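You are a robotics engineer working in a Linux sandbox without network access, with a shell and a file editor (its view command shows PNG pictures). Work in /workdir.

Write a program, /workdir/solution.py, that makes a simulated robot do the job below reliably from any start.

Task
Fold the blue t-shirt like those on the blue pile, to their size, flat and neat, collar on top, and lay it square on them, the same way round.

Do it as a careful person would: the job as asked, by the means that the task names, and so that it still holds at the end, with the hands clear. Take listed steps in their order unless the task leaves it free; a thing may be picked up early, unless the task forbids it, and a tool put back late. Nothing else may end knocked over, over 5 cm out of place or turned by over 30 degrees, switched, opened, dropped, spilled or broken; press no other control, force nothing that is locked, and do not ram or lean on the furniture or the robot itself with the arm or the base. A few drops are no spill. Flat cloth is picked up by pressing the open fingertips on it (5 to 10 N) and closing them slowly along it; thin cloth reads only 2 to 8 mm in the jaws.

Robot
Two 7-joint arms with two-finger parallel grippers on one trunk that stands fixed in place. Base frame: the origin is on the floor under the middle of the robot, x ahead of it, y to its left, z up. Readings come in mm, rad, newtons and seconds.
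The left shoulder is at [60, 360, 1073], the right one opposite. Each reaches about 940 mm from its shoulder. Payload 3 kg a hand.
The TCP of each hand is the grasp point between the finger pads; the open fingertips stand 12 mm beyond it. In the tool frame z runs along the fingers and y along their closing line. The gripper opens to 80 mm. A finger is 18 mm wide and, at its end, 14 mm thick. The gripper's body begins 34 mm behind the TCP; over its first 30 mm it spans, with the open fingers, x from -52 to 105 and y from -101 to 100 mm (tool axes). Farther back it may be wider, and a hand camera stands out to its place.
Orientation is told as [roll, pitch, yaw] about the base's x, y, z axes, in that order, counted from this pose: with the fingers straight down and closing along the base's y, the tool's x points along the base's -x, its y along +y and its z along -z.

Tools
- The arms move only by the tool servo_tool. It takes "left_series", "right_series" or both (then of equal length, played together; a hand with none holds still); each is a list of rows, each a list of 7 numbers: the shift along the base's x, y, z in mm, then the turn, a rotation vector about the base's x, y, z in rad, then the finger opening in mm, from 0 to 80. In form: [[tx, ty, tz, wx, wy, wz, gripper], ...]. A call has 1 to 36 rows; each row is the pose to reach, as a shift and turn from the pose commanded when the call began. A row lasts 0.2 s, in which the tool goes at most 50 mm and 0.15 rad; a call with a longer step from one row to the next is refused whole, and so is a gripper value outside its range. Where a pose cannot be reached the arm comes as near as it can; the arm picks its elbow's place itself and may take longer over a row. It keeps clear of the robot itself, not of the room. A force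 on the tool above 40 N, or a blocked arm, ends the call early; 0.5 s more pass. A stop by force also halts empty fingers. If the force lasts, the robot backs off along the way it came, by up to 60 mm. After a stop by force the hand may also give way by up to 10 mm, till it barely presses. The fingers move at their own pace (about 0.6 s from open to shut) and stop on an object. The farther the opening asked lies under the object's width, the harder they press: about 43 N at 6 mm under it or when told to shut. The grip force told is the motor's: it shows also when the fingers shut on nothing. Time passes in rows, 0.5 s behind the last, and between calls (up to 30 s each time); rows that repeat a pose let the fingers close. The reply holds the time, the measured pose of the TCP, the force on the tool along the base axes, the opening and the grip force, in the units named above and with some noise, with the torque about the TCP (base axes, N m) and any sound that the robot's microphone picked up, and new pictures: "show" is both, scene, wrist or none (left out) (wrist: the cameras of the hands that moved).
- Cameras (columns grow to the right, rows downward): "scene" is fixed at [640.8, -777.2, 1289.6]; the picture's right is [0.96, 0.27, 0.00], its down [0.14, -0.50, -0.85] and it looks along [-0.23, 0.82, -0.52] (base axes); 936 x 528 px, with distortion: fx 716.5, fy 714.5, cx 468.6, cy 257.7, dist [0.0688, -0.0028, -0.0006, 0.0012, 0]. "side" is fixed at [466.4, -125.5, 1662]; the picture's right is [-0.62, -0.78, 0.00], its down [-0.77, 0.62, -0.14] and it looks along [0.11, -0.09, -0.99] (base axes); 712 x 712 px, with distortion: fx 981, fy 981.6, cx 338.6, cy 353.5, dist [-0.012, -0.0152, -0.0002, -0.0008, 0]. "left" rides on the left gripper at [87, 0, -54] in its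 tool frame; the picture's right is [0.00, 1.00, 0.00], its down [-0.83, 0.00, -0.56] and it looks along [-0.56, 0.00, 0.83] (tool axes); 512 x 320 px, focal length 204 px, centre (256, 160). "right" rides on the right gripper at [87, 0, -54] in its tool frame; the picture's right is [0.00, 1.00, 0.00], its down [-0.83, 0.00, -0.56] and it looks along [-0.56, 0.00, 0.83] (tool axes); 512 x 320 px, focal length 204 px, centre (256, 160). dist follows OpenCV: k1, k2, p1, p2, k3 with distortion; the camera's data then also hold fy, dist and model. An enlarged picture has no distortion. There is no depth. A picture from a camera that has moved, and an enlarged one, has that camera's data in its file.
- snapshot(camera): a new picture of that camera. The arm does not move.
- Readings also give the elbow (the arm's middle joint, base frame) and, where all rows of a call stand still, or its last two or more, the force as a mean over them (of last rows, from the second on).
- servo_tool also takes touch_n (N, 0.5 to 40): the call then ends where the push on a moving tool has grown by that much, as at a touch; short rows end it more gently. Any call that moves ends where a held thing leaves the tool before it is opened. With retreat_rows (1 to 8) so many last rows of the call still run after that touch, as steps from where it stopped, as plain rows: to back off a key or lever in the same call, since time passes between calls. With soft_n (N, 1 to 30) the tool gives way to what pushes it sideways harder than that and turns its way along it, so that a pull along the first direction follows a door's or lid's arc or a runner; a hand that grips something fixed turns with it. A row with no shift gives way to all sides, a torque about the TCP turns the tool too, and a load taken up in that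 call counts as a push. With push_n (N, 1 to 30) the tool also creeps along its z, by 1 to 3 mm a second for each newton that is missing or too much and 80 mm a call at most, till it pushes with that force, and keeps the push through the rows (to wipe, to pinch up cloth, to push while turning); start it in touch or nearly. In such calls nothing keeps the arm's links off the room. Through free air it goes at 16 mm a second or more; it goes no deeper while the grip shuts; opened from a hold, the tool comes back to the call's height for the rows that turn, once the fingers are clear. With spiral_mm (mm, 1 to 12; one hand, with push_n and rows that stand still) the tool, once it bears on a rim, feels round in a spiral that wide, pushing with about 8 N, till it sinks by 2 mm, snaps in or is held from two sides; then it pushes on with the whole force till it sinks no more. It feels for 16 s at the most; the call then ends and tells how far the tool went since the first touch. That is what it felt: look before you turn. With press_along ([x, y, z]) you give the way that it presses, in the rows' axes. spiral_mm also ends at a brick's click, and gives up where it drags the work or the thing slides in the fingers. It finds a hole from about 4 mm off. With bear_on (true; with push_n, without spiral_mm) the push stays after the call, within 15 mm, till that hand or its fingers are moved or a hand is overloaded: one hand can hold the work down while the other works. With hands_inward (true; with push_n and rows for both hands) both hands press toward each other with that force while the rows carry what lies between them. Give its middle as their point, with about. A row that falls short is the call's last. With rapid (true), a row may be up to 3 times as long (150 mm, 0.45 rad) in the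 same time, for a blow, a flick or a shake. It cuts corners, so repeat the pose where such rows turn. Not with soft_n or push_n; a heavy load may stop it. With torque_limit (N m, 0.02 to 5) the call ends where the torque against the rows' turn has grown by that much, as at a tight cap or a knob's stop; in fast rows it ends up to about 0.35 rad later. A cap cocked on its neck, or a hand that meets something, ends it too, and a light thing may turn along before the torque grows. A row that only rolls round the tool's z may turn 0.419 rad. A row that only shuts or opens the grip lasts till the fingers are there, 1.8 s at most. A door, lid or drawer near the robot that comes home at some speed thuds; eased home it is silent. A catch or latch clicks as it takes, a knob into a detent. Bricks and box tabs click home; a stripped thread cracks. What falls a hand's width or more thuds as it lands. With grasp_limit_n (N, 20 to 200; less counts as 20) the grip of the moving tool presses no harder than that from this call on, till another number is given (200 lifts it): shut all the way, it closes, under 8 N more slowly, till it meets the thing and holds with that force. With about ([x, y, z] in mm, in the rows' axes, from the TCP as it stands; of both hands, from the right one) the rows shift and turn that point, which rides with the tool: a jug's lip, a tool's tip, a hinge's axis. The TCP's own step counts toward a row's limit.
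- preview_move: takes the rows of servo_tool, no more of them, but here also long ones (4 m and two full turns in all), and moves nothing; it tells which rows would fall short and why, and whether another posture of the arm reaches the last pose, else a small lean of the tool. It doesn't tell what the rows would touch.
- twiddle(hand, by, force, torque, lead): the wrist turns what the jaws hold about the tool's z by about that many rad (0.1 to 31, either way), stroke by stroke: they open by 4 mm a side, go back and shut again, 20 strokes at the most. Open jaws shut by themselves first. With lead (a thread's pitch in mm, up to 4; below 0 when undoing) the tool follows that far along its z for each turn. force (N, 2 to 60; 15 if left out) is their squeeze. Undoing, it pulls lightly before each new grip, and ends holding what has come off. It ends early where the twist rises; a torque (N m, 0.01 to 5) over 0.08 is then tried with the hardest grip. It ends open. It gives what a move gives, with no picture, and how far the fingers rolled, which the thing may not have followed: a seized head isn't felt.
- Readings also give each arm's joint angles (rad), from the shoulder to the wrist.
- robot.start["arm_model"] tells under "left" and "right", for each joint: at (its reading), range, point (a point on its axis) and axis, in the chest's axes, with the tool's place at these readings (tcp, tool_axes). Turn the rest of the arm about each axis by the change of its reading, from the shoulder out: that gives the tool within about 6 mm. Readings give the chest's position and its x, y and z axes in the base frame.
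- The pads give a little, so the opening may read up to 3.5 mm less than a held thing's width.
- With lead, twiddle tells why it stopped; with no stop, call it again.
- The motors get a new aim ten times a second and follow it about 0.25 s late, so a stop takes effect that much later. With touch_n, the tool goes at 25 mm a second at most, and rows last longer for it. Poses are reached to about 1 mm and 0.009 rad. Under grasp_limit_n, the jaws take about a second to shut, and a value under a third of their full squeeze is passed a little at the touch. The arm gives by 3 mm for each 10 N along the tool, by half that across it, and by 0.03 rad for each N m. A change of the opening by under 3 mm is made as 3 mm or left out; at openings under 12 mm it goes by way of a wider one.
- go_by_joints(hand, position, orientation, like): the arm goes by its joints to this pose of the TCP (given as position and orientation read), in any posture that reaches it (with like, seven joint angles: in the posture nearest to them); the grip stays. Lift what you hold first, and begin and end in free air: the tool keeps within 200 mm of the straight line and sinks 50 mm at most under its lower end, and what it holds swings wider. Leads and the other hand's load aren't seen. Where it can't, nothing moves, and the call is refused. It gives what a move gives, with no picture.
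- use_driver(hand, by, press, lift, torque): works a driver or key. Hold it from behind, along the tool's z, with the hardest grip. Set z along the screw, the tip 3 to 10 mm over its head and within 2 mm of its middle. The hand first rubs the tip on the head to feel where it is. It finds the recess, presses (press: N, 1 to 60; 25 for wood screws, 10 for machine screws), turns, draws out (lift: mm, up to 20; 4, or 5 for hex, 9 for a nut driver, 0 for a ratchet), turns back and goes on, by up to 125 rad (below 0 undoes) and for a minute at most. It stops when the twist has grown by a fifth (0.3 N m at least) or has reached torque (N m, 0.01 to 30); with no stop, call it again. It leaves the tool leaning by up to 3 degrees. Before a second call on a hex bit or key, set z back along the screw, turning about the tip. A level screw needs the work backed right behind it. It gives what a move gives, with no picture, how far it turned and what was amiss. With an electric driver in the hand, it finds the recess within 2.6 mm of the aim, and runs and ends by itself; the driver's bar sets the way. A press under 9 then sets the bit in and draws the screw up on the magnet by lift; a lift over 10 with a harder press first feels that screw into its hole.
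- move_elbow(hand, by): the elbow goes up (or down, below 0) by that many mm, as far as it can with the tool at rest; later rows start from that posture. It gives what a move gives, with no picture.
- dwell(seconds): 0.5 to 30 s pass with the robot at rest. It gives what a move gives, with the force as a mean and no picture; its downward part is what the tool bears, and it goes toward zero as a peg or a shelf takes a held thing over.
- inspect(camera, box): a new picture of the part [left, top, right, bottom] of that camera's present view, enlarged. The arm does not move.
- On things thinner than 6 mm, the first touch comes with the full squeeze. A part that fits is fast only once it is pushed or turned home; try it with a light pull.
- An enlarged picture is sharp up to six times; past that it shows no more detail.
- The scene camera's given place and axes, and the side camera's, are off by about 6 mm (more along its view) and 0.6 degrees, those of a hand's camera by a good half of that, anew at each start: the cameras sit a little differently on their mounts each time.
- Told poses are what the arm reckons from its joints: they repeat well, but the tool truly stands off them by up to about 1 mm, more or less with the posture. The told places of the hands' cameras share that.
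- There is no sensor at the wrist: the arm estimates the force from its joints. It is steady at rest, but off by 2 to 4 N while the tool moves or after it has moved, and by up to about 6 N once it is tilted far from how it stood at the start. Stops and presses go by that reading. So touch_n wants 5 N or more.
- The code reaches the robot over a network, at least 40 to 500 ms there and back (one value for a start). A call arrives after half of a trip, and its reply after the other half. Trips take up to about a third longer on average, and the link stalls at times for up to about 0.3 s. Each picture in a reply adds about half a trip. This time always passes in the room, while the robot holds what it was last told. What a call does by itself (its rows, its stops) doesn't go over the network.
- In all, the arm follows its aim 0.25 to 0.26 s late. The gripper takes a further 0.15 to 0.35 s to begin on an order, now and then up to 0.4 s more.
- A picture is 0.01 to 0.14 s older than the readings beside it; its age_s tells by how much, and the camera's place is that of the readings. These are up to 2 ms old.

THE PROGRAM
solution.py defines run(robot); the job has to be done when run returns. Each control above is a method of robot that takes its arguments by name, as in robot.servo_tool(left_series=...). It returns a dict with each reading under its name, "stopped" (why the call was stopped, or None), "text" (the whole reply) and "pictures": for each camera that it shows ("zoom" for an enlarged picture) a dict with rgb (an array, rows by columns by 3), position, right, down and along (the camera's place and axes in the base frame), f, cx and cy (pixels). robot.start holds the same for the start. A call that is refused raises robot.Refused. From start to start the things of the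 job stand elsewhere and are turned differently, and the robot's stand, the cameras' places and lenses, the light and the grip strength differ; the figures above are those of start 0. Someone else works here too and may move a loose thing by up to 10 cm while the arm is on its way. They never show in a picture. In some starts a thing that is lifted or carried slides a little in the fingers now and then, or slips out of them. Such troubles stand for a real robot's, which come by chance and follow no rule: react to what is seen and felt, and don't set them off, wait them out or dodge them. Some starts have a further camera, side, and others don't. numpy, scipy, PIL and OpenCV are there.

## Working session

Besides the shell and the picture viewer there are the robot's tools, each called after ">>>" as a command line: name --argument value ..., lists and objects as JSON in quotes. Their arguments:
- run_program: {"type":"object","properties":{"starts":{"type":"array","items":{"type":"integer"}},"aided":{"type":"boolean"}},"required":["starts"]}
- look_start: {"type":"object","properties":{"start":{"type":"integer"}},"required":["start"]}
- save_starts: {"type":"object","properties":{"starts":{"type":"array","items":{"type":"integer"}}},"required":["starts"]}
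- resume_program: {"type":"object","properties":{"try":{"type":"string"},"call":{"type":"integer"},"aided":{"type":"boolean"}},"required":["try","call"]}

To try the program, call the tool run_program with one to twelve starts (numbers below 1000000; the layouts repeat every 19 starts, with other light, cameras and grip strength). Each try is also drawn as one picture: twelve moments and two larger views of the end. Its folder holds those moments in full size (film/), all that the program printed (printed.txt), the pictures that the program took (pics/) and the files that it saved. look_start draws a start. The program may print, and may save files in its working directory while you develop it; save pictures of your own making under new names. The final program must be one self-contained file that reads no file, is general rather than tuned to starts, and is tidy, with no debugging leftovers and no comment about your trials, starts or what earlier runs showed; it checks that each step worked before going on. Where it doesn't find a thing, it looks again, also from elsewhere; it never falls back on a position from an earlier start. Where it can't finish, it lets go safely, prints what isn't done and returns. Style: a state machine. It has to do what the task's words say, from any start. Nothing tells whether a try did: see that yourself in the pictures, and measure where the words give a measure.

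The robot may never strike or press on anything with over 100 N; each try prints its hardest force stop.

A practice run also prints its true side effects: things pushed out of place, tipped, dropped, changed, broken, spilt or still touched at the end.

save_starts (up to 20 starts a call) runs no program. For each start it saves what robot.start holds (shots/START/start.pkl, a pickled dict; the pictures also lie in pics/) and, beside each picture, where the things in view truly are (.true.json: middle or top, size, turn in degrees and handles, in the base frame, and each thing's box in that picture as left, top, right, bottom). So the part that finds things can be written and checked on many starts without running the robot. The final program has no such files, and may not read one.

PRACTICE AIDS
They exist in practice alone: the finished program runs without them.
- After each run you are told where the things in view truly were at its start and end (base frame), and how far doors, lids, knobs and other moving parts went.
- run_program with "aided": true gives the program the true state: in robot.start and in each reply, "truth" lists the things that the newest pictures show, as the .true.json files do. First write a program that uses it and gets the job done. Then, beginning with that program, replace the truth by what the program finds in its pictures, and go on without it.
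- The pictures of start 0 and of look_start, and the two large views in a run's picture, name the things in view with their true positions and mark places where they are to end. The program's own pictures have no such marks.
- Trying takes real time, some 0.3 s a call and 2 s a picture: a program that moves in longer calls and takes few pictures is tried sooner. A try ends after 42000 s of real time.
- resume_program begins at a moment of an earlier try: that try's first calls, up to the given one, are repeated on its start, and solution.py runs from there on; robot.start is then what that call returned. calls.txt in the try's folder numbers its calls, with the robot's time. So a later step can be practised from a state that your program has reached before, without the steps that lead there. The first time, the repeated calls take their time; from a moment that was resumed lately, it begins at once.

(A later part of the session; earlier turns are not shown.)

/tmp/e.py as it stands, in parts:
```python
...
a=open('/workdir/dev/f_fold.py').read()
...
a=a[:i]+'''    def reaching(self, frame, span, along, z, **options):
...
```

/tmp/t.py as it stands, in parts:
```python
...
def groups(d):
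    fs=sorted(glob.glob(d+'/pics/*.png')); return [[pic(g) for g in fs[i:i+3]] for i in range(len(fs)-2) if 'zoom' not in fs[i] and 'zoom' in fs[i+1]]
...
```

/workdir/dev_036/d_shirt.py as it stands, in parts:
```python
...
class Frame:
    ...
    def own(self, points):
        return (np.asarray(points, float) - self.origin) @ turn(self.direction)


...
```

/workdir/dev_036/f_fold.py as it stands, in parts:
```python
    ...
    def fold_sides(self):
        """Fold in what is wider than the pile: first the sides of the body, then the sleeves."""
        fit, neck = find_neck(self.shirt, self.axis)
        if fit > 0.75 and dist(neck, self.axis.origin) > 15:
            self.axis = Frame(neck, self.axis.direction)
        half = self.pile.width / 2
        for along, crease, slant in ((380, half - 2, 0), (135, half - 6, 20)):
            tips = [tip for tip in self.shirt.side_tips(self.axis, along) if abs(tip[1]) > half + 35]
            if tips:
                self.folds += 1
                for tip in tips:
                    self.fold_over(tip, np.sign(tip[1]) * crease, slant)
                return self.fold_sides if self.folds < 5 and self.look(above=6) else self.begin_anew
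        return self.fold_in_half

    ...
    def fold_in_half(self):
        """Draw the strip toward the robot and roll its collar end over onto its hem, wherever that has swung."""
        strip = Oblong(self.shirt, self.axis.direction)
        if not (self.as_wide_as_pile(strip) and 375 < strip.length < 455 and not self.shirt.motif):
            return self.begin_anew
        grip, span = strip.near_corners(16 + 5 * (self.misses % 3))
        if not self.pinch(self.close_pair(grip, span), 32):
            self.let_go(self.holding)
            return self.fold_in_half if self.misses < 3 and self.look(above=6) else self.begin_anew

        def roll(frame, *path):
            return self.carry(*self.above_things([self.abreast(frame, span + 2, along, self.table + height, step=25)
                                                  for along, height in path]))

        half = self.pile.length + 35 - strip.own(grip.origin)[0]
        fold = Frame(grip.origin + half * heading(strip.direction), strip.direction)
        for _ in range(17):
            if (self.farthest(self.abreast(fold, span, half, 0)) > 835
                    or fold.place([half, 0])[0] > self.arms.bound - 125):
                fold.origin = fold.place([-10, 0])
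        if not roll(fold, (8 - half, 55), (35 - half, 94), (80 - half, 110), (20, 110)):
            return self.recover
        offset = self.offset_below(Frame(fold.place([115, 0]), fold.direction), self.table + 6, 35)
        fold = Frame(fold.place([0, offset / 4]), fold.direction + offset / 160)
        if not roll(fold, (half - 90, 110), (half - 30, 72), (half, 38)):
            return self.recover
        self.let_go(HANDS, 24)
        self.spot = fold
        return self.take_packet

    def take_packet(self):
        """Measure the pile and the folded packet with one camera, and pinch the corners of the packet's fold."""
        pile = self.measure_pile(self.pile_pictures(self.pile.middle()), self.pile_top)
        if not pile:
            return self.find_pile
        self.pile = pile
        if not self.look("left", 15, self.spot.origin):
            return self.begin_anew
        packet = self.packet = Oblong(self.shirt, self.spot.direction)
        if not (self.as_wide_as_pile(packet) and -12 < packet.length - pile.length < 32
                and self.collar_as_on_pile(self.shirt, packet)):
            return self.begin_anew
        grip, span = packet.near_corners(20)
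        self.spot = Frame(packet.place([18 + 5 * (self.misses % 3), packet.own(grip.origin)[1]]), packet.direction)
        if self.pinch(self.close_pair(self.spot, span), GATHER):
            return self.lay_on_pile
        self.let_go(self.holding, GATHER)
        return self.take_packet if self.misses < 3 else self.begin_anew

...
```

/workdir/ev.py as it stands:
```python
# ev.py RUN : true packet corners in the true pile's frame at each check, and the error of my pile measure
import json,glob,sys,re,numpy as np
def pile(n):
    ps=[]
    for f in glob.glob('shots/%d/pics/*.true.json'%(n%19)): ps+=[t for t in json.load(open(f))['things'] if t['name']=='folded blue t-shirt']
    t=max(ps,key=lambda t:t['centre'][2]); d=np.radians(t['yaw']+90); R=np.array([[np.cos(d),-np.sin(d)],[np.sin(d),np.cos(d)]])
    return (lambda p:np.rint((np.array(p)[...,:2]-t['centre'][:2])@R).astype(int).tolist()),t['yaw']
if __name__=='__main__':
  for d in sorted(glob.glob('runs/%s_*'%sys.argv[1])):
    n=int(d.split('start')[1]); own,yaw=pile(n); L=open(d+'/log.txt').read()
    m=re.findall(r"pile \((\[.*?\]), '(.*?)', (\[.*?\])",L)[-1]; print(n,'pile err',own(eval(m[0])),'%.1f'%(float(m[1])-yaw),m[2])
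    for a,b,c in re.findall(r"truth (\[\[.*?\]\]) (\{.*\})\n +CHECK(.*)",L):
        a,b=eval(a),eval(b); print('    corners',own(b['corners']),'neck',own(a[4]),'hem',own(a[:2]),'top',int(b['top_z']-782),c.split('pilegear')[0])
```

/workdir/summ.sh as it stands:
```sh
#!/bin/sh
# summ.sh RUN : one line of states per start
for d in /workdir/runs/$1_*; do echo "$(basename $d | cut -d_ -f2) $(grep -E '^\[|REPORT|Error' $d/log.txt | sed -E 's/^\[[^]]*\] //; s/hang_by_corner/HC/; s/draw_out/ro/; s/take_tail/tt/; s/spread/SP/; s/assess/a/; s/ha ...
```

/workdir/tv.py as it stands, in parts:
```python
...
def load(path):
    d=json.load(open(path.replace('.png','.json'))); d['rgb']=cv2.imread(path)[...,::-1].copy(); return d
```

```bash
cd /workdir; ./summ.sh 036 0 | cut -c1-420; echo; python3 ev.py 036; python3 ev.py 034
```

```text
start134   a HC ro tt SP a HEM SIDE a HEM LA a SP a HEM a HEM a HEM a HEM LA a FS FS FS FH TP PUT check REPORT Done: the shirt lies folded on the pile.  [3861/610 #199]
start137   a HC ro tt ro tt SP a SP a HEM LA a FS FS FS FH TP PUT check REPORT Done: the shirt lies folded on the pile.  [3312/434 #146]
start141   a HC ro tt ro tt SP recover a HC ro tt ro tt SP a HEM SIDE a HEM LA a SP a HEM LA a FS FS FS FH FH TP PUT check REPORT Done: the shirt lies folded on the pile.  [4834/712 #230]
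start144   a HC ro tt SP a HC ro tt ro tt ro tt SP a HC ro tt ro tt ro tt SP a HC ro tt SP a HEM LA a FS FS FS FH TP PUT check REPORT Done: the shirt lies folded on the pile.  [5644/669 #240]
start146   a HC ro tt ro tt SP recover a HC ro tt ro tt SP a SP a HEM recover a HC ro tt ro tt SP a SP a HEM SIDE a HEM LA a FS FS FS FH TP ANEW a HC ro tt ro tt ro tt SP a HEM SIDE a HEM LA a SP a HEM LA a FS FS FS FH TP PUT check clear_pile recover  [8454/1265 #442]
start148   a HC ro tt SP recover a HC ro tt SP a SP a HEM SIDE a HEM a HEM a HEM a HEM a HEM a HEM a HEM a HEM a HEM a HEM a HEM a HEM a HEM a HEM a HEM a HEM a HEM a HEM a HEM a HEM a HEM a HEM a HEM a HEM a HEM a HEM a HEM a HEM a HEM a HEM a HEM a HEM a HEM a HEM a HEM a HEM a HEM a HEM a HEM a HEM a HEM a HEM a HEM a HEM a HEM a HEM a HEM a HEM a HEM a HEM a HEM a HEM a HEM a HEM a REPORT Not done: the shirt coul
start151   a HC ro tt SP a SP a SP a HEM LA a FS FS FS FH ANEW a SP a HEM LA a SP a HEM LA a FS FS FS FH TP PUT check REPORT Done: the shirt lies folded on the pile.  [4814/693 #244]
start152   a HC ro tt ro tt SP a SP recover a HC ro tt ro tt SP a HC ro tt SP a SP a HEM LA a FS FS FS FH TP PUT check clear_pile recover a HC ro tt ro tt SP a SP a HC ro tt ro tt SP a HEM LA a FS FS  [8250/1206 #349]
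start161   a HC ro tt ro tt SP a SP a HC ro tt SP a SP a HEM LA a FS FS FS FH TP PUT check REPORT Done: the shirt lies folded on the pile.  [3978/526 #182]
start164   a HC ro recover a HC ro tt SP a SP a SP a SP a HEM SIDE a HEM LA recover a HC ro tt ro tt SP a SP a HC ro tt ro tt SP a SP a SP a HEM LA a FS FS FS FH TP PUT check clear_pile recover a HC ro tt ro tt SP tt SP  [8272/1149 #369]
start168   a HC ro tt SP a SP a HC ro tt SP a HC ro tt SP a SP a HEM recover a HC ro tt ro tt SP a SP a SP a HEM LA a FS FS FS FH TP PUT check clear_pile recover a HC ro tt ro tt SP a SP a HC ro tt SP a SP a HEM  [8305/1224 #375]
start169   a  a  a  a  a  a  a  a  a  a  a  a  a  a  a  a  a  a  a  a  a  a  a  a  a  a  a  a  a  a  a  a  a  a  a  a  a  a  a  a  a  a  a  a  a  a  a  a  a  a  a  a  a  a  a  a  a  a  a  a  a  a REPORT Not done: the shirt could not be SP, folded and laid on the pile.  [1547/1934 #934]

134 pile err [0, -1] -0.1 [179, 218]
    corners [[-114, 88], [-112, -89], [93, -84], [92, 99]] neck [96, 3] hem [[51, 15], [49, -41]] top 35  along [-9, -1] across [8, 3]
137 pile err [1, -1] 0.2 [181, 220]
    corners [[-113, 88], [-119, -91], [87, -92], [84, 101]] neck [91, 13] hem [[66, 14], [47, -22]] top 33  along [-14, -5] across [10, 10]
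141 pile err [0, 1] -0.4 [180, 216]
    corners [[-105, 90], [-111, -87], [97, -87], [95, 96]] neck [102, 29] hem [[59, 6], [43, -26]] top 36  along [-8, 3] across [9, 7]
144 pile err [-7, 0] -0.2 [177, 217]
    corners [[-106, -86], [87, -97], [85, 104], [-100, 93]] neck [95, 22] hem [[93, 32], [70, -25]] top 38  along [-2, -3] across [15, 13]
146 pile err [-2, -5] -0.6 [179, 217]
    corners [[-103, 90], [-91, -91], [97, -85], [89, 99]] neck [84, 32] hem [[63, 55], [73, -24]] top 44  along [0, -4] across [16, 9]
148 pile err [2, 3] -0.6 [178, 215]
151 pile err [1, -8] -0.4 [178, 214]
    corners [[-106, -86], [87, -102], [101, 68], [-101, 87]] neck [96, -19] hem [[92, 16], [79, -38]] top 35  along [-6, 3] across [0, 16]
152 pile err [1, 3] 0.4 [182, 224]
    corners [[-98, 95], [-95, -87], [100, -103], [69, 121]] neck [93, 5] hem [[95, 75], [106, -56]] top 37  along [4, 2] across [26, 17]
161 pile err [-1, 2] -0.3 [178, 216]
    corners [[-94, 89], [-103, -80], [86, -84], [115, 91]] neck [97, 2] hem [[121, 44], [67, -36]] top 37  along [0, 7] across [6, 6]
164 pile err [-1, -4] -0.5 [181, 222]
    corners [[-99, 104], [-119, -89], [66, -105], [100, 84]] neck [88, -13] hem [[47, -5], [53, -48]] top 36  along [-12, -4] across [10, 22]
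168 pile err [1, -4] -0.2 [182, 221]
    corners [[-109, -84], [80, -101], [107, 61], [-96, 79]] neck [99, -19] hem [[87, 8], [67, -86]] top 43  along [-2, 6] across [-3, 18]
169 pile err [2, -1] -0.6 [180, 221]
133 pile err [2, 0] -0.1 [181, 221]
135 pile err [2, 1] -0.4 [183, 221]
    corners [[-99, -89], [93, -94], [95, 99], [-100, 94]] neck [97, 3] hem [[86, 46], [99, -19]] top 36  along [0, 5] across [13, 7]
136 pile err [2, -1] -0.5 [180, 218]
    corners [[-101, 94], [-110, -87], [90, -92], [90, 90]] neck [92, 14] hem [[79, 36], [66, -26]] top 37  along [-11, -8] across [8, 6]
138 pile err [3, 6] -0.4 [180, 220]
    corners [[-104, -84], [100, -92], [103, 88], [-97, 91]] neck [103, -1] hem [[85, 30], [66, -29]] top 33  along [-3, 2] across [7, 10]
139 pile err [0, -1] -0.9 [178, 215]
    corners [[-90, 90], [-105, -85], [93, -106], [106, 76]] neck [91, -17] hem [[82, -4], [73, -35]] top 39  along [-9, 2] across [-1, 17]
140 pile err [0, 1] -0.2 [181, 221]
    corners [[-107, 94], [-106, -90], [90, -98], [89, 101]] neck [97, -2] hem [[87, 47], [70, -15]] top 32  along [-8, 1] across [15, 11]
142 pile err [0, -2] -0.5 [182, 222]
143 pile err [-3, 6] 0.6 [177, 217]
    corners [[-106, -92], [92, -87], [84, 91], [-117, 77]] neck [87, -4] hem [[68, 45], [79, -20]] top 37  along [-8, -1] across [5, 4]
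145 pile err [-6, 7] -0.6 [180, 219]
    corners [[-105, 92], [-100, -86], [86, -110], [96, 89]] neck [95, 3] hem [[84, 27], [88, -3]] top 39  along [-2, 1] across [7, 20]
147 pile err [0, 0] -0.1 [179, 217]
    corners [[-102, -87], [104, -72], [82, 103], [-112, 88]] neck [94, 20] hem [[76, 49], [82, -13]] top 35  along [-11, 2] across [18, 3]
149 pile err [3, -3] -0.3 [181, 223]
    corners [[-114, -82], [92, -88], [110, 78], [-104, 95]] neck [103, 8] hem [[54, 15], [46, -31]] top 42  along [-8, 7] across [6, 9]
150 pile err [-11, 2] -1.1 [179, 216]
    corners [[-99, 89], [-106, -82], [84, -109], [88, 97]] neck [95, 6] hem [[97, 36], [87, -9]] top 36  along [-2, -1] across [9, 21]
    corners [[-118, 76], [-90, -83], [81, -105], [97, 92]] neck [83, 18] hem [[87, 35], [83, -4]] top 43  along [-6, 2] across [27, 15]
```

```bash
cd /workdir; for d in runs/034_* runs/036_*; do echo "== $d"; grep -E 'oblong|SIDES|COLLAR|CHECK|fold_in_half|take_packet|lay_on_pile' $d/log.txt | sed -E 's/^\[[^]]*\] //' | cut -c1-150 | tr '\n' '|' | sed 's/  */ /g; s/fold_in_half/\nFH/g; s/take_packet/\n  TP/g; s/lay_on_pile/\n  PUT/g'; echo; done | cut -c1-260
```

```text
== runs/034_start133

FH| oblong L 409 W 176 out 43 fill 1.00 [493, -241] 0.04 88/-92 89/-87 87/-87 88/-86 87/-86 119/-88 122/-88 gear None|
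FH| oblong L 432 W 171 out 17 fill 0.94 [462, -232] 0.06 91/-79 85/-81 81/-84 81/-89 81/-87 84/-82 102/-73 gear None|
== runs/034_start135

FH| oblong L 435 W 177 out 3 fill 0.95 [393, -44] -0.04 82/-84 87/-89 88/-91 90/-87 90/-90 87/-89 81/-85 gear None| SIDES [95, 84]|
  TP| oblong L 221 W 187 out 8 fill 0.89 [632, -40] -0.10 101/-95 94/-95 92/-93 91/-90 89/-88 84/-86 83/-76 gear [82, 15]| COLLAR skew 0.06 [10, 6]|
  PUT| SIDES [99, 94]| COLLAR skew 0.04 [1, 0]| CHECK along [0, 5] across [13, 7]|
== runs/034_start136

FH| oblong L 432 W 178 out 2 fill 0.95 [382, -282] -0.03 89/-90 89/-90 89/-91 90/-87 89/-85 85/-83 79/-76 gear None| SIDES [66, 105]|
  TP| oblong L 222 W 183 out 2 fill 0.93 [496, -285] -0.21 93/-92 93/-92 92/-92 91/-92 90/-89 89/-87 89/-86 gear [86, 25]| COLLAR skew 0.07 [12, 18]|
  PUT| SIDES [93, 90]| COLLAR skew 0.06 [-2, 17]| CHECK along [-11, -8] across [8, 6]|
== runs/034_start138

FH| oblong L 430 W 172 out 2 fill 0.94 [382, -227] 0.03 77/-87 82/-83 85/-84 87/-84 86/-86 86/-87 78/-86 gear None| SIDES [79, 101]|
  TP| oblong L 229 W 183 out 3 fill 0.88 [527, -217] -0.19 94/-95 92/-93 92/-91 91/-89 89/-87 86/-87 81/-70 gear [96, 26]| COLLAR skew 0.09 [13, 22]|
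  PUT| SIDES [98, 84]| COLLAR skew -0.01 [13, 4]| CHECK along [-3, 2] across [7, 10]|
== runs/034_start139

FH| oblong L 435 W 170 out 3 fill 0.97 [375, -65] -0.01 83/-86 84/-86 83/-85 88/-85 86/-82 85/-83 79/-83 gear None| SIDES [87, 83]|
  TP| oblong L 215 W 175 out 3 fill 0.89 [615, -74] 0.04 90/-90 88/-88 87/-87 85/-83 82/-80 81/-79 80/-83 gear [90, 13]| COLLAR skew 0.02 [19, -2]|
  PUT| SIDES [103, 87]| COLLAR skew -0.10 [10, -22]| CHECK along [-9, 2] across [-1, 17]|
== runs/034_start140

FH| oblong L 445 W 192 out 5 fill 0.94 [394, -164] -0.04 100/-92 99/-97 94/-99 93/-98 97/-93 94/-86 88/-79 gear None| SIDES [86, 95]|
  TP| oblong L 213 W 191 out 1 fill 0.91 [579, -155] -0.20 97/-96 96/-96 94/-96 94/-95 92/-96 95/-96 89/-94 gear [75, 19]|
FH| oblong L 446 W 183 out 2 fill 0.93 [421, -143] -0.06 90/-83 93/-90 91/-92 92/-93 92/-91 90/-88 85/-78 gear None| SIDES [80, 94]|
  TP| oblong L 217 W 190 out 2 fill 0.88 [580, -147] -0.13 96/-96 96/-96 96/-95 94/-93 91/-90 88/-86 82/-86 gear [81, 14]| COLLAR skew -0.03 [10, -8]|
  PUT| SIDES [98, 105]| COLLAR skew 0.03 [-5, 2]| CHECK along [-8, 1] across [15, 11]|
== runs/034_start142

FH| oblong L 444 W 171 out 3 fill 0.95 [371, -35] 0.01 81/-87 84/-86 85/-85 87/-84 87/-87 84/-86 76/-82 gear None| SIDES [87, 81]|
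  TP|
== runs/034_start143

FH| oblong L 428 W 174 out 3 fill 0.95 [450, -122] -0.03 84/-80 87/-84 82/-85 84/-88 87/-88 90/-88 86/-82 gear None| SIDES [84, 92]|
  TP| oblong L 222 W 176 out 3 fill 0.91 [579, -105] -0.17 88/-88 89/-88 89/-88 88/-88 87/-87 86/-82 72/-83 gear [88, 5]| COLLAR skew -0.05 [9, -20]|
  PUT| SIDES [78, 96]| COLLAR skew 0.01 [-3, -13]| CHECK along [-8, -1] across [5, 4]|
== runs/034_start145

FH| oblong L 435 W 179 out 8 fill 0.95 [504, -172] 0.11 97/-86 94/-91 89/-90 88/-89 88/-87 88/-81 87/-77 gear None|
FH| oblong L 433 W 182 out 6 fill 0.94 [502, -174] 0.11 97/-88 95/-91 91/-92 90/-93 87/-89 85/-84 82/-81 gear None|
FH| oblong L 430 W 182 out 5 fill 0.94 [499, -172] 0.10 96/-90 94/-93 91/-92 91/-91 89/-89 87/-83 84/-80 gear None| SIDES [56, 103]|
  TP| oblong L 218 W 186 out 4 fill 0.93 [604, -183] 0.04 93/-94 94/-91 92/-91 93/-89 93/-91 94/-92 84/-94 gear [88, 15]| COLLAR skew 0.01 [15, -1]|
  PUT| SIDES [95, 98]| COLLAR skew 0.01 [4, 2]| CHECK along [-2, 1] across [7, 20]|
== runs/034_start147

FH| oblong L 437 W 173 out 3 fill 0.96 [396, -29] -0.02 84/-87 88/-85 86/-84 86/-86 90/-87 87/-88 80/-83 gear None| SIDES [87, 94]|
  TP| oblong L 224 W 180 out 2 fill 0.88 [593, -22] -0.15 91/-92 92/-91 90/-89 86/-84 81/-83 80/-80 85/-81 gear [82, 10]| COLLAR skew 0.04 [6, -2]|
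  PUT| SIDES [86, 95]| COLLAR skew 0.08 [-1, 9]| CHECK along [-11, 2] across [18, 3]|
== runs/034_start149

FH| oblong L 447 W 180 out 2 fill 0.92 [453, -335] 0.18 86/-74 90/-87 91/-91 91/-91 91/-91 89/-88 83/-83 gear None|
FH| oblong L 443 W 182 out 2 fill 0.93 [448, -336] 0.18 88/-79 91/-89 92/-92 93/-93 92/-92 88/-89 84/-84 gear None| SIDES [53, 129]|
  TP| oblong L 236 W 183 out 4 fill 0.89 [566, -357] 0.20 94/-93 92/-92 89/-91 87/-90 82/-86 83/-77 84/-74 gear [101, 22]| COLLAR skew -0.11 [10, -11]|
  PUT| SIDES [84, 84]| COLLAR skew -0.05 [8, -1]| CHECK along [-8, 7] across [6, 9]|
== runs/034_start150

FH| oblong L 436 W 169 out 5 fill 0.95 [464, -137] -0.03 89/-84 86/-84 82/-85 84/-84 83/-84 80/-76 74/-71 gear None| SIDES [87, 67]|
  TP| oblong L 227 W 174 out 2 fill 0.88 [576, -116] -0.08 88/-89 89/-87 84/-86 81/-86 79/-84 85/-84 5/-83 gear [88, 13]| COLLAR skew -0.00 [6, -5]|
  PUT| SIDES [93, 95]| CHECK along [-2, -1] across [9, 21]|
FH| oblong L 428 W 175 out 3 fill 0.94 [489, -159] 0.05 86/-82 90/-82 89/-86 87/-89 86/-88 83/-88 59/-80 gear None| SIDES [95, 66]|
  TP| oblong L 210 W 178 out 5 fill 0.88 [612, -135] 0.11 95/-92 93/-91 89/-88 84/-87 77/-83 76/-81 75/-83 gear [69, 14]| COLLAR skew 0.06 [4, 4]|
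  PUT| SIDES [88, 113]| CHECK along [-6, 2] across [27, 15]|
== runs/036_start134

FH| oblong L 441 W 180 out 5 fill 0.95 [390, -203] 0.05 84/-86 85/-89 85/-88 89/-90 91/-94 91/-91 88/-89 gear None| SIDES [71, 111]|
  TP| oblong L 235 W 181 out 4 fill 0.93 [561, -199] -0.14 94/-92 91/-92 90/-90 88/-88 84/-89 81/-83 82/-82 gear [99, 18]| COLLAR skew -0.05 [8, -6]|
  PUT| SIDES [80, 78]| COLLAR skew -0.03 [2, -2]| CHECK along [-9, -1] across [8, 3]|
== runs/036_start137

FH| oblong L 436 W 185 out 7 fill 0.94 [396, -177] 0.02 99/-84 92/-93 86/-93 87/-94 88/-94 92/-89 94/-80 gear None| SIDES [83, 102]|
  TP| oblong L 231 W 190 out 2 fill 0.92 [572, -174] 0.00 95/-94 97/-95 97/-95 92/-95 88/-94 85/-94 87/-91 gear [95, 19]| COLLAR skew -0.06 [10, -8]|
  PUT| SIDES [93, 94]| COLLAR skew 0.04 [-1, 13]| CHECK along [-14, -5] across [10, 10]|
== runs/036_start141

FH| oblong L 432 W 173 out 5 fill 0.95 [379, -149] 0.01 87/-85 90/-86 86/-89 85/-87 86/-85 87/-84 82/-79 gear None|
FH| oblong L 429 W 179 out 4 fill 0.95 [378, -149] -0.00 92/-87 92/-91 89/-90 89/-89 89/-86 88/-83 81/-77 gear None| SIDES [89, 84]|
  TP| oblong L 229 W 183 out 3 fill 0.93 [577, -132] -0.05 93/-92 91/-92 92/-92 91/-91 89/-87 88/-81 87/-76 gear [92, 16]| COLLAR skew 0.01 [8, -1]|
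  PUT| SIDES [93, 92]| COLLAR skew 0.04 [5, 7]| CHECK along [-8, 3] across [9, 7]|
== runs/036_start144

FH| oblong L 429 W 188 out 3 fill 0.94 [460, -262] 0.12 96/-91 92/-96 90/-96 94/-93 95/-90 94/-86 86/-82 gear None| SIDES [85, 85]|
  TP| oblong L 210 W 186 out 3 fill 0.90 [568, -240] 0.08 95/-94 96/-93 91/-92 87/-91 86/-89 89/-90 91/-93 gear [79, 25]| COLLAR skew -0.01 [13, 6]|
  PUT| SIDES [100, 96]| COLLAR skew 0.07 [-1, 19]| CHECK along [-2, -3] across [15, 13]|
== runs/036_start146

FH| oblong L 432 W 172 out 5 fill 0.95 [416, -144] -0.10 83/-85 86/-81 85/-83 88/-85 87/-87 84/-91 79/-83 gear None| SIDES [81, 94]|
  TP| oblong L 194 W 184 out 4 fill 0.91 [571, -174] -0.11 93/-95 93/-92 90/-90 89/-86 86/-82 86/-81 85/-82 gear [73, 17]|
FH| oblong L 428 W 173 out 4 fill 0.95 [405, -186] -0.04 83/-77 89/-83 86/-87 86/-87 87/-88 87/-83 85/-78 gear None| SIDES [54, 116]|
  TP| oblong L 212 W 184 out 5 fill 0.89 [548, -211] -0.28 92/-95 93/-93 93/-91 90/-89 87/-86 83/-84 75/-81 gear [80, 18]| COLLAR skew 0.03 [14, 4]|
  PUT| SIDES [100, 103]| COLLAR skew 0.15 [-1, 32]| CHECK along [0, -4] across [16, 9]|
== runs/036_start148

== runs/036_start151

FH| oblong L 449 W 155 out 3 fill 0.95 [381, -48] -0.02 78/-77 76/-76 77/-81 78/-80 78/-77 76/-74 71/-71 gear None|
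FH| oblong L 435 W 167 out 3 fill 0.95 [373, -61] 0.03 82/-79 83/-82 81/-82 85/-85 85/-83 85/-85 80/-79 gear None| SIDES [77, 93]|
  TP| oblong L 227 W 171 out 6 fill 0.91 [636, -59] -0.06 86/-88 89/-86 86/-85 84/-84 80/-80 79/-80 73/-83 gear [90, 16]| COLLAR skew -0.03 [7, -6]|
  PUT| SIDES [92, 82]| COLLAR skew -0.08 [3, -16]| CHECK along [-6, 3] across [0, 16]|
== runs/036_start152

FH| oblong L 445 W 176 out 3 fill 0.91 [462, -244] -0.02 89/-91 87/-88 87/-89 89/-85 81/-83 87/-83 29/-79 gear None| SIDES [82, 89]|
  TP| oblong L 222 W 178 out 9 fill 0.88 [592, -232] -0.18 97/-91 91/-91 88/-88 85/-87 84/-84 87/-83 89/-82 gear [87, 9]| COLLAR skew -0.04 [12, -15]|
  PUT| SIDES [98, 118]| CHECK along [4, 2] across [26, 17]|
== runs/036_start161

FH| oblong L 435 W 172 out 6 fill 0.93 [380, -33] 0.04 78/-72 79/-81 79/-85 84/-85 87/-92 88/-88 86/-84 gear None| SIDES [89, 82]|
  TP| oblong L 217 W 180 out 3 fill 0.88 [653, -12] 0.00 90/-91 92/-93 92/-91 90/-90 85/-87 78/-87 79/-71 gear [78, 25]| COLLAR skew 0.03 [7, 13]|
  PUT| SIDES [102, 92]| COLLAR skew -0.07 [-1, -6]| CHECK along [0, 7] across [6, 6]|
== runs/036_start164

FH| oblong L 427 W 188 out 2 fill 0.95 [509, -146] 0.02 94/-90 92/-96 94/-94 96/-93 95/-90 92/-86 85/-78 gear None| SIDES [98, 86]|
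  TP| oblong L 225 W 191 out 8 fill 0.93 [637, -143] 0.03 101/-96 97/-96 93/-95 91/-94 89/-92 88/-86 90/-84 gear [94, 23]| COLLAR skew 0.00 [16, 5]|
  PUT| SIDES [106, 84]| CHECK along [-12, -4] across [10, 22]|
== runs/036_start168

FH| oblong L 441 W 170 out 7 fill 0.93 [382, -333] 0.05 75/-73 75/-78 80/-81 85/-87 85/-85 88/-84 85/-87 gear None| SIDES [63, 121]|
  TP| oblong L 227 W 179 out 8 fill 0.91 [496, -354] -0.02 90/-88 93/-89 92/-90 90/-89 87/-98 83/-91 63/-84 gear [89, 15]| COLLAR skew -0.12 [6, -22]|
  PUT| SIDES [97, 84]| COLLAR skew -0.16 [-1, -29]| CHECK along [-2, 6] across [-3, 18]|
== runs/036_start169
```

```bash
cd /workdir; grep -h truth runs/036_start141/log.txt | tail -1; cat > rg.py <<'E'
import glob,re,sys,numpy as np, ev
rows=[]
for d in sorted(sum([glob.glob('runs/%s_*'%r) for r in sys.argv[1:]],[])):
    n=int(d.split('start')[1]); own,yaw=ev.pile(n); L=open(d+'/log.txt').read()
    for m in re.finditer(r"take_packet\n((?:   .*\n)*)\[.*?\] lay_on_pile\n((?:   .*\n)*)\[.*?\] check\n((?:   .*\n|REPORT.*\n)*)",L):
        tp,put,ch=m.groups()
        p=re.search(r"pile \((\[.*?\]), '(.*?)'",tp); mid=np.array(eval(p[1])); pd=np.radians(float(p[2])+90)
        ob=re.search(r"oblong L (\d+) W (\d+) .*?(\[.*?\]) (\S+)",tp); c=re.search(r"COLLAR skew (\S+) (\[.*?\])",tp)
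        s=re.search(r"SIDES (\[.*?\])",put); s=eval(s[1]) if s else [0,0]; o=(s[0]-s[1])/2
        t=re.search(r"truth (\[\[.*?\]\]) (\{.*\})",ch); a,b=eval(t[1]),eval(t[2]); neck=own(a[4]); cs=np.array(own(b['corners']))
        far=cs[cs[:,0]>0]; near=cs[cs[:,0]<0]
        fc=re.search(r"COLLAR skew (\S+) (\[.*?\])",ch)
        e=np.array([np.cos(pd),np.sin(pd)]); l=np.array([-e[1],e[0]])
        R=np.linalg.norm(mid+120*e-75*l-[60,-360]); Lf=np.linalg.norm(mid+120*e+75*l-[60,360])
        pin=re.search(r"pinch (\{.*\})",tp); pin=eval(pin[1]); lg=eval(re.search(r"let go (\{.*\})",put)[1])
        pc=eval(c[2])[1]
        print(n,'lay%2d'%(n%19),'pd %5.2f pk %5s R %d L %d'%(pd,ob[4],R,Lf),'LW',ob[1],ob[2],'o %5.1f sum %d pc %3d'%(o,sum(s),pc),'| res print',('%4.0f'%(eval(fc[2])[1]-pc+1.62*o) if fc else '   ?'),'neck %4.0f'%(neck[1]-pc+1.62*o),'far %4.0f w %d'%(far[:,1].mean()+1.5*o,np.ptp(far[:,1])),'near',np.ptp(near[:,1]),'grip',pin['l'][1],pin['r'][1],lg['l'][1],lg['r'][1])
E
python3 rg.py 034 036
```

```text
   truth [[583, 208, 793], [570, 175, 787], [563, 230, 790], [523, 194, 799], [625, 234, 782]] {'centre': [514.0, 199.0, 795.0], 'corners': [[414.0, 280.0, 797.0], [420.0, 103.0, 792.0], [628.0, 118.0, 781.0], [613.0, 300.0, 794.0]], 'top_z': 818.0, 'lies_open': 0.28}
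135 lay 2 pd -0.37 pk -0.10 R 870 L 770 LW 221 187 o   2.5 sum 193 pc   6 | res print   -2 neck    1 far    6 w 193 near 183 grip 8.0 7.2 50.4 50.4
136 lay 3 pd -0.01 pk -0.21 R 649 L 600 LW 222 183 o   1.5 sum 183 pc  18 | res print    1 neck   -2 far    1 w 182 near 181 grip 8.5 8.3 50.1 49.9
138 lay 5 pd -0.36 pk -0.19 R 665 L 632 LW 229 183 o   7.0 sum 182 pc  22 | res print   -7 neck  -12 far    8 w 180 near 175 grip 6.3 7.8 50.0 50.4
139 lay 6 pd  0.47 pk  0.04 R 904 L 592 LW 215 175 o   8.0 sum 190 pc  -2 | res print   -7 neck   -2 far   -3 w 182 near 175 grip 7.0 7.3 50.0 50.0
140 lay 7 pd  0.26 pk -0.13 R 891 L 753 LW 217 190 o  -3.5 sum 203 pc  -8 | res print    4 neck    0 far   -4 w 199 near 184 grip 7.0 7.3 50.6 50.4
143 lay10 pd -0.48 pk -0.17 R 845 L 839 LW 222 176 o  -9.0 sum 174 pc -20 | res print   -8 neck    1 far  -12 w 178 near 169 grip 7.9 8.6 49.7 49.5
145 lay12 pd  0.43 pk  0.04 R 955 L 757 LW 218 186 o  -1.5 sum 193 pc  -1 | res print    1 neck    2 far  -13 w 199 near 178 grip 7.3 6.5 50.2 50.0
147 lay14 pd -0.14 pk -0.15 R 736 L 455 LW 224 180 o  -4.5 sum 181 pc  -2 | res print    4 neck   15 far    9 w 175 near 175 grip 8.6 7.6 49.7 50.4
149 lay16 pd -0.39 pk  0.20 R 604 L 707 LW 236 183 o   0.0 sum 168 pc -11 | res print   10 neck   19 far   -5 w 166 near 177 grip 7.3 7.9 49.9 50.3
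150 lay17 pd  0.14 pk -0.08 R 915 L 798 LW 227 174 o  -1.0 sum 188 pc  -5 | res print    ? neck    9 far   -8 w 206 near 171 grip 6.5 5.1 50.2 49.6
150 lay17 pd  0.14 pk  0.11 R 909 L 793 LW 210 178 o -12.5 sum 201 pc   4 | res print    ? neck   -6 far  -25 w 197 near 159 grip 6.8 4.2 50.4 50.4
134 lay 1 pd  0.28 pk -0.14 R 833 L 652 LW 235 181 o   1.0 sum 158 pc  -6 | res print    6 neck   11 far    9 w 183 near 177 grip 7.8 8.5 50.7 50.7
137 lay 4 pd  0.20 pk  0.00 R 809 L 642 LW 231 190 o  -0.5 sum 187 pc  -8 | res print   20 neck   20 far    4 w 193 near 179 grip 7.4 8.6 49.7 49.7
141 lay 8 pd  0.06 pk -0.05 R 767 L 585 LW 229 183 o   0.5 sum 185 pc  -1 | res print    9 neck   31 far    5 w 183 near 177 grip 8.0 7.2 49.6 50.4
144 lay11 pd -0.07 pk  0.08 R 776 L 719 LW 210 186 o   2.0 sum 196 pc   6 | res print   16 neck   19 far    6 w 201 near 179 grip 6.4 6.9 50.4 49.7
146 lay13 pd  0.11 pk -0.28 R 751 L 594 LW 212 184 o  -1.5 sum 203 pc   4 | res print   26 neck   26 far    5 w 184 near 181 grip 7.7 7.3 50.0 50.0
151 lay18 pd -0.09 pk -0.06 R 769 L 546 LW 227 171 o   5.0 sum 174 pc  -6 | res print   -2 neck   -5 far  -10 w 170 near 173 grip 7.0 6.1 50.2 50.5
152 lay 0 pd  0.04 pk -0.18 R 862 L 824 LW 222 178 o -10.0 sum 216 pc -15 | res print    ? neck    4 far   -6 w 224 near 182 grip 8.7 8.0 50.4 50.4
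161 lay 9 pd  0.47 pk  0.00 R 958 L 642 LW 217 180 o   5.0 sum 194 pc  13 | res print  -11 neck   -3 far   11 w 175 near 169 grip 7.0 7.5 49.6 50.2
164 lay12 pd  0.43 pk  0.03 R 959 L 767 LW 225 191 o  11.0 sum 190 pc   5 | res print    ? neck   -0 far    6 w 189 near 193 grip 7.6 7.9 50.2 49.8
168 lay16 pd -0.39 pk -0.02 R 603 L 705 LW 227 179 o   6.5 sum 181 pc -22 | res print    4 neck   14 far  -10 w 162 near 163 grip 6.6 7.7 50.6 49.7
```

```bash
cd /workdir; cat endv.py; python3 endv.py 036 141 144 146 152 164 168
```

```text
# endv.py RUN starts... : last top view around the pile, enlarged; with true pile outline
import sys, glob, re, cv2, numpy as np
sys.argv, args = sys.argv[:1], sys.argv[1:]
import json
FAR, LEFT, CELL = 1150., 600., 1.5
out = []
for s in args[1:]:
    d = 'runs/%s_start%s' % (args[0], s); L = open(d + '/log.txt').read()
    m = re.findall(r"pile \((\[.*?\]), '(\S+)', (\[.*?\])", L)[-1]
    c = np.array(eval(m[0]), float); a = np.radians(float(m[1]) + 90)
    for f in sorted(glob.glob(d + '/top_*take_packet.jpg')):
        k = int(f.split('top_')[1][:2])
        if not glob.glob(d + '/top_%02d_fold_in_half.jpg' % (k - 1)): continue
        im = cv2.imread(f); S = 1.3
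        u, v = np.meshgrid(np.arange(380) - 190, np.arange(400) - 200)
        al, ac = -v / S, -u / S
        X = c[0] + al * np.cos(a) - ac * np.sin(a); Y = c[1] + al * np.sin(a) + ac * np.cos(a)
        im = cv2.remap(im, ((LEFT - Y) / CELL).astype('f4'), ((FAR - X) / CELL).astype('f4'), cv2.INTER_CUBIC)
        im = cv2.convertScaleAbs(im, alpha=130 / im.mean())
        cv2.putText(im, s, (3, 14), 0, .5, (0, 0, 255), 1); out.append(im)
while len(out) % 4: out.append(out[0] * 0)
cv2.imwrite('v/a.jpg', np.vstack([np.hstack(out[i:i + 4]) for i in range(0, len(out), 4)]), [1, 90])
```

View /workdir/v/a.jpg

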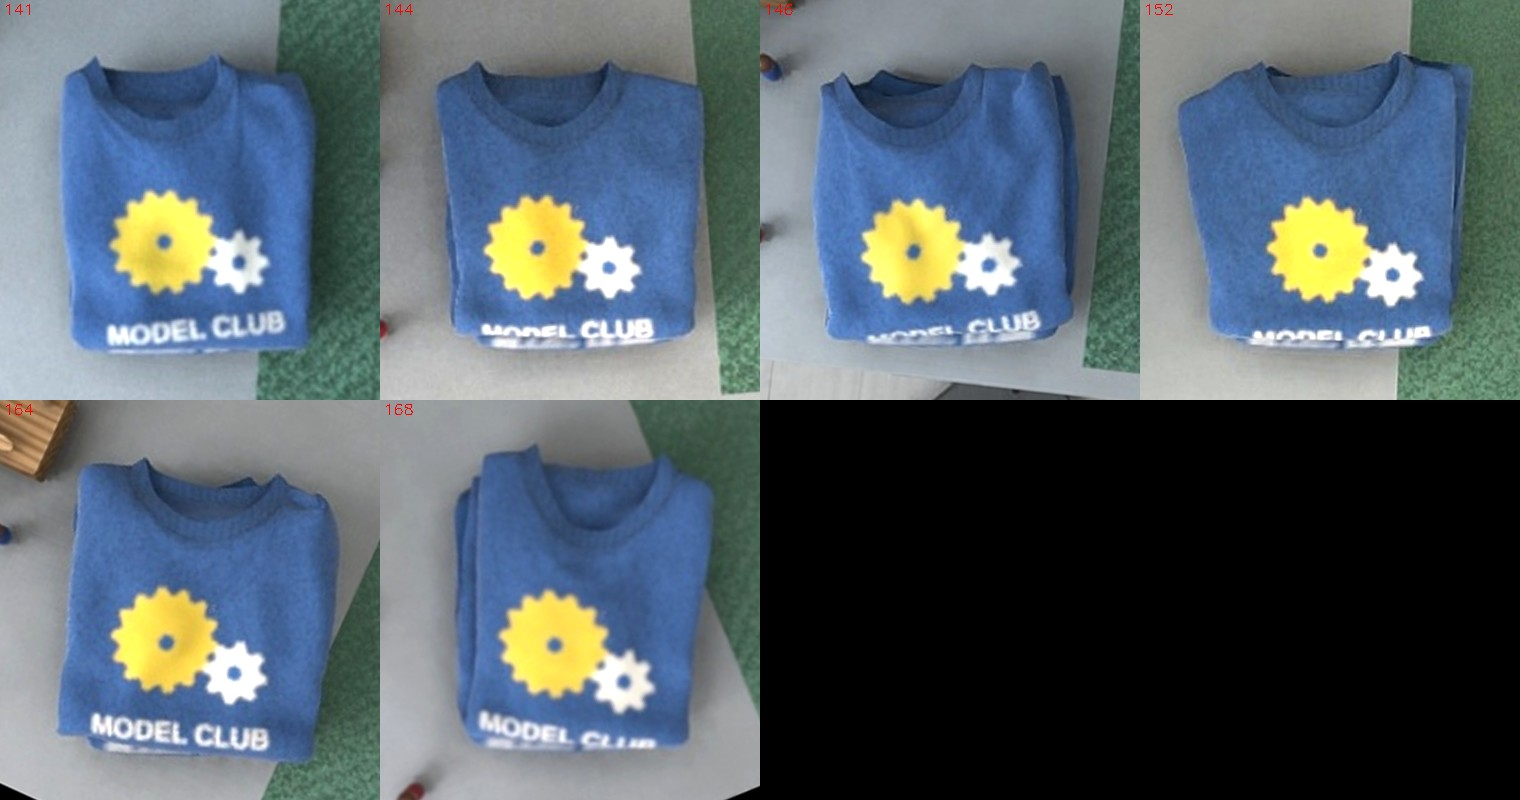

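```bash
cd /workdir; ls runs/036_start141 | head -50; cat offl.py jobs.py pk.py; tail -22 runs/036_start141/log.txt | cut -c1-200
```

```text
calls.txt
film
film.png
hang_197_right.jpg
hang_206_left.jpg
hang_207_right.jpg
hang_226_left.jpg
hang_227_right.jpg
log.txt
pics
printed.txt
shot_end235.jpg
solution.py
top_01_start.jpg
top_02_start.jpg
top_03_start.jpg
top_04_draw_out.jpg
top_05_draw_out.jpg
top_06_spread.jpg
top_07_draw_out.jpg
top_08_draw_out.jpg
top_09_spread.jpg
top_10_hang_by_hem.jpg
top_11_hang_by_hem.jpg
top_12_spread.jpg
top_13_hang_by_hem.jpg
top_14_fold_sides.jpg
top_15_fold_sides.jpg
top_16_fold_in_half.jpg
top_17_fold_in_half.jpg
top_18_fold_in_half.jpg
top_19_take_packet.jpg
# offline helpers: load the program's parts and rebuild Views from saved top views
import sys, glob, re, cv2, numpy as np
src = ''.join(open('/workdir/dev/%s.py' % n).read() for n in ('a_geom', 'b_arms', 'c_eyes', 'd_shirt', 'e_job', 'f_fold'))
exec(src)
def load(f, z=743):
    rgb = cv2.imread(f)[..., ::-1].copy(); rgb[rgb.max(2) < 8] = 0
    pic = dict(rgb=rgb, position=[FAR - 350*CELL, LEFT - 500*CELL, z + 1000.], right=[0, -1, 0], down=[-1, 0, 0], along=[0, 0, -1], f=1000/CELL, cx=500.5, cy=350.5)
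    return View([pic], z)
import sys; sys.path.insert(0,'/workdir')
exec(open('/workdir/offl.py').read())
import pickle
def job_for(d,k):
    L=open(d+'/log.txt').read()
    m=re.findall(r"pile \((\[.*?\]), '(.*?)', (\[.*?\]).*?top (\d+) table (\d+) edge (\d+)",L)[1]
    class R: pass
    r=R(); r.start=pickle.load(open('/workdir/shots/0/start.pkl','rb'))
    j=Job(r); j.table=float(m[4]); j.edge=float(m[5]); j.pile_top=float(m[3])
    p=Oblong.__new__(Oblong); p.width,p.length=eval(m[2]); p.direction=np.radians(float(m[1])+90); p.origin=np.array(eval(m[0]))-p.length/2*heading(p.direction); j.pile=p
    v=load(glob.glob(d+'/top_%02d_*'%k)[0])
    cloth=blobs(v.blue&~grown(filled(p.outline()),25)&(GRID[...,1]<p.middle()[1]+50),4000); j.shirt=Patch(v,cloth[0])
    j.worktop=(GRID[...,0]<j.edge+650); j.clutter=np.zeros_like(j.worktop); j.map_clutter(v,j.shirt.mask); j.view=v
    return j
if __name__=='__main__':
  P=lambda n,d:d
  for s,k in ((95,9),(111,7),(111,10),(98,7),(98,11)):
    j=job_for('runs/028_start%d'%s,k); h=find_hem(j.shirt); print(s,k,'edge',j.edge,h if h is None else (h.round().tolist(), [[int(dist(p,shoulder(a)[:2])) for a in HANDS] for p in h], j.choose_by_hem(h)))
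# pk.py RUN START : packet on the mat / on the pile (top views) and scene shots
import cv2,numpy as np,sys,glob,re,os
d='runs/%s_start%s/'%tuple(sys.argv[1:3]); log=open(d+'log.txt').read()
W=int(os.environ.get('W',380))
def crop(f,x,y,s=125):
    im=cv2.copyMakeBorder(cv2.imread(f),200,200,200,200,0); r=int((1150-x)/1.5)+200; c=int((600-y)/1.5)+200
    im=im[r-s:r+s,c-s:c+s]; return cv2.resize(cv2.convertScaleAbs(im,alpha=min(2.2,115/np.median(im))),(W,W),interpolation=cv2.INTER_CUBIC)
px,py=map(int,re.findall(r'pile \(\[(-?\d+), (-?\d+)',log)[-1]); ox,oy=map(int,re.findall(r'oblong .*?\[(-?\d+), (-?\d+)',log)[-1])
a=[crop(sorted(glob.glob(d+'top*fold_in_half*'))[-1],ox+110,oy)]+[crop(f,px,py) for f in sorted(glob.glob(d+'top*put_on*'))[-1:]]
x0,y0,w=map(int,os.environ.get('BOX','400,100,320').split(','))
a+=[cv2.resize(cv2.imread(f)[y0:y0+w,x0:x0+w],(W,W),interpolation=cv2.INTER_CUBIC) for f in sorted(glob.glob(d+'shot*'))]
n=int(os.environ.get('N',5)); a+=[a[0]*0]*(-len(a)%n)
cv2.imwrite('v/a.jpg',np.vstack([np.hstack(a[k:k+n]) for k in range(0,len(a),n)]),[1,90])
   oblong L 429 W 179 out 4 fill 0.95 [378, -149] -0.00 92/-87 92/-91 89/-90 89/-89 89/-86 88/-83 81/-77 gear None
   pinch {'l': ([416, -73, 758], 3.2, [-1.6, 0.0, -0.2], 0.4), 'r': ([413, -213, 757], 3.6, [1.6, -0.0, 0.2], -0.5)}
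   SIDES [89, 84]
   let go {'l': ([764, -67, 777], 3.2), 'r': ([766, -211, 777], 3.6)}
[4495/660 #209] take_packet
   move_elbow left [ 0.3 -0.7  0.1  2.6 -0.2  0.7 -2.6]
   move_elbow right [ 0.  -0.4 -0.5  2.2 -0.2  1.3 -2.3]
   pile ([525, 199], '-86.4', [180, 216], '0.93') top 779 table 739 edge 340
   look 18 area 38 gear [670, -121] ([[739, -140, 748], [723, -161, 747], [718, -108, 749], [681, -138, 758], [800, -125, 742]], 0.27, 778.0)
   oblong L 229 W 183 out 3 fill 0.93 [577, -132] -0.05 93/-92 91/-92 92/-92 91/-91 89/-87 88/-81 87/-76 gear [92, 16]
   COLLAR skew 0.01 [8, -1]
   pinch {'l': ([598, -61, 760], 8.0, [-1.6, -0.0, -0.2], 0.3), 'r': ([591, -204, 761], 7.2, [1.5, 0.0, 0.2], 0.0)}
[4634/695 #224] lay_on_pile
   SIDES [93, 92]
   let go {'l': ([410, 265, 809], 49.6), 'r': ([418, 121, 809], 50.4)}
[4834/712 #230] check
   move_elbow left [ 0.3 -0.7  0.2  2.6 -0.2  0.7 -2.6]
   COLLAR skew 0.04 [5, 7]
REPORT Done: the shirt lies folded on the pile.
   truth [[583, 208, 793], [570, 175, 787], [563, 230, 790], [523, 194, 799], [625, 234, 782]] {'centre': [514.0, 199.0, 795.0], 'corners': [[414.0, 280.0, 797.0], [420.0, 103.0, 792.0], [628.0, 118.0
   CHECK along [-8, 3] across [9, 7]
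   truth [[583, 208, 793], [570, 175, 787], [563, 230, 790], [523, 194, 799], [625, 234, 782]] {'centre': [514.0, 199.0, 795.0], 'corners': [[414.0, 280.0, 797.0], [420.0, 103.0, 792.0], [628.0, 118.0
```

```bash
cd /workdir; cat > trip.py <<'E'
# trip.py RUNS... : dataset of (pile, packet, stack) top views with frames and true necks -> /tmp/trip.pkl
import glob,re,sys,pickle,numpy as np
out=[]
for d in sorted(sum([glob.glob('runs/%s_*'%r) for r in sys.argv[1:]],[])):
    n=int(d.split('start')[1]); L=open(d+'/log.txt').read()
    for m in re.finditer(r"take_packet\n((?:   .*\n)*)\[.*?\] lay_on_pile\n((?:   .*\n)*)\[.*?\] check\n((?:   .*\n|REPORT.*\n)*)",L):
        tp,put,ch=m.groups()
        p=re.search(r"pile \((\[.*?\]), '(.*?)', (\[.*?\]).*top (\d+)",tp); mid=np.array(eval(p[1]),float); pd=np.radians(float(p[2])+90)
        ob=re.search(r"oblong L (\d+) W (\d+) .*?(\[.*?\]) (\S+)",tp); lk=re.search(r"look (\d+) .*?\((\[\[.*?\]\])",tp); k=int(lk[1])
        t=re.search(r"truth (\[\[.*?\]\]) (\{.*\})",ch); a=eval(t[1]); od=float(ob[4])
        f=lambda k:glob.glob(d+'/top_%02d_*'%k)[0]
        out.append(dict(n=n,d=d,k=k,top=int(p[4]),size=eval(p[3]),corners=eval(t[2])['corners'],views=[(f(k-1),mid,pd,None),(f(k),np.array(eval(ob[3]))+int(ob[1])/2*np.array([np.cos(od),np.sin(od)]),od,eval(lk[2])[4]),(f(k+1),mid,pd,a[4])]))
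pickle.dump(out,open('/tmp/trip.pkl','wb')); print(len(out))
E
python3 trip.py 034 036
cat > tripv.py <<'E'
import pickle,sys,cv2,numpy as np
FAR, LEFT, CELL = 1150., 600., 1.5
def crop(f,c,a,neck,S=1.0):
    im=cv2.imread(f); u,v=np.meshgrid(np.arange(250)-125,np.arange(280)-140); al,ac=-v/S,-u/S
    X=c[0]+al*np.cos(a)-ac*np.sin(a); Y=c[1]+al*np.sin(a)+ac*np.cos(a)
    im=cv2.remap(im,((LEFT-Y)/CELL).astype('f4'),((FAR-X)/CELL).astype('f4'),cv2.INTER_CUBIC); im=cv2.convertScaleAbs(im,alpha=130/im.mean())
    if neck: q=np.array(neck[:2])-c; cv2.circle(im,(int(125-(q@[-np.sin(a),np.cos(a)])*S),int(140-(q@[np.cos(a),np.sin(a)])*S)),3,(0,0,255),-1)
    return im
if __name__=='__main__':
    D=[t for t in pickle.load(open('/tmp/trip.pkl','rb')) if str(t['n']) in sys.argv[1:]]
    cols=[]
    for t in D:
        c=np.vstack([crop(*v) for v in t['views']]); cv2.putText(c,str(t['n']),(3,14),0,.5,(0,0,255),1); cols.append(c)
    cv2.imwrite('v/a.jpg',np.hstack(cols),[1,90])
E
python3 tripv.py 137 141 144 146 147 152
```

```text
21
```

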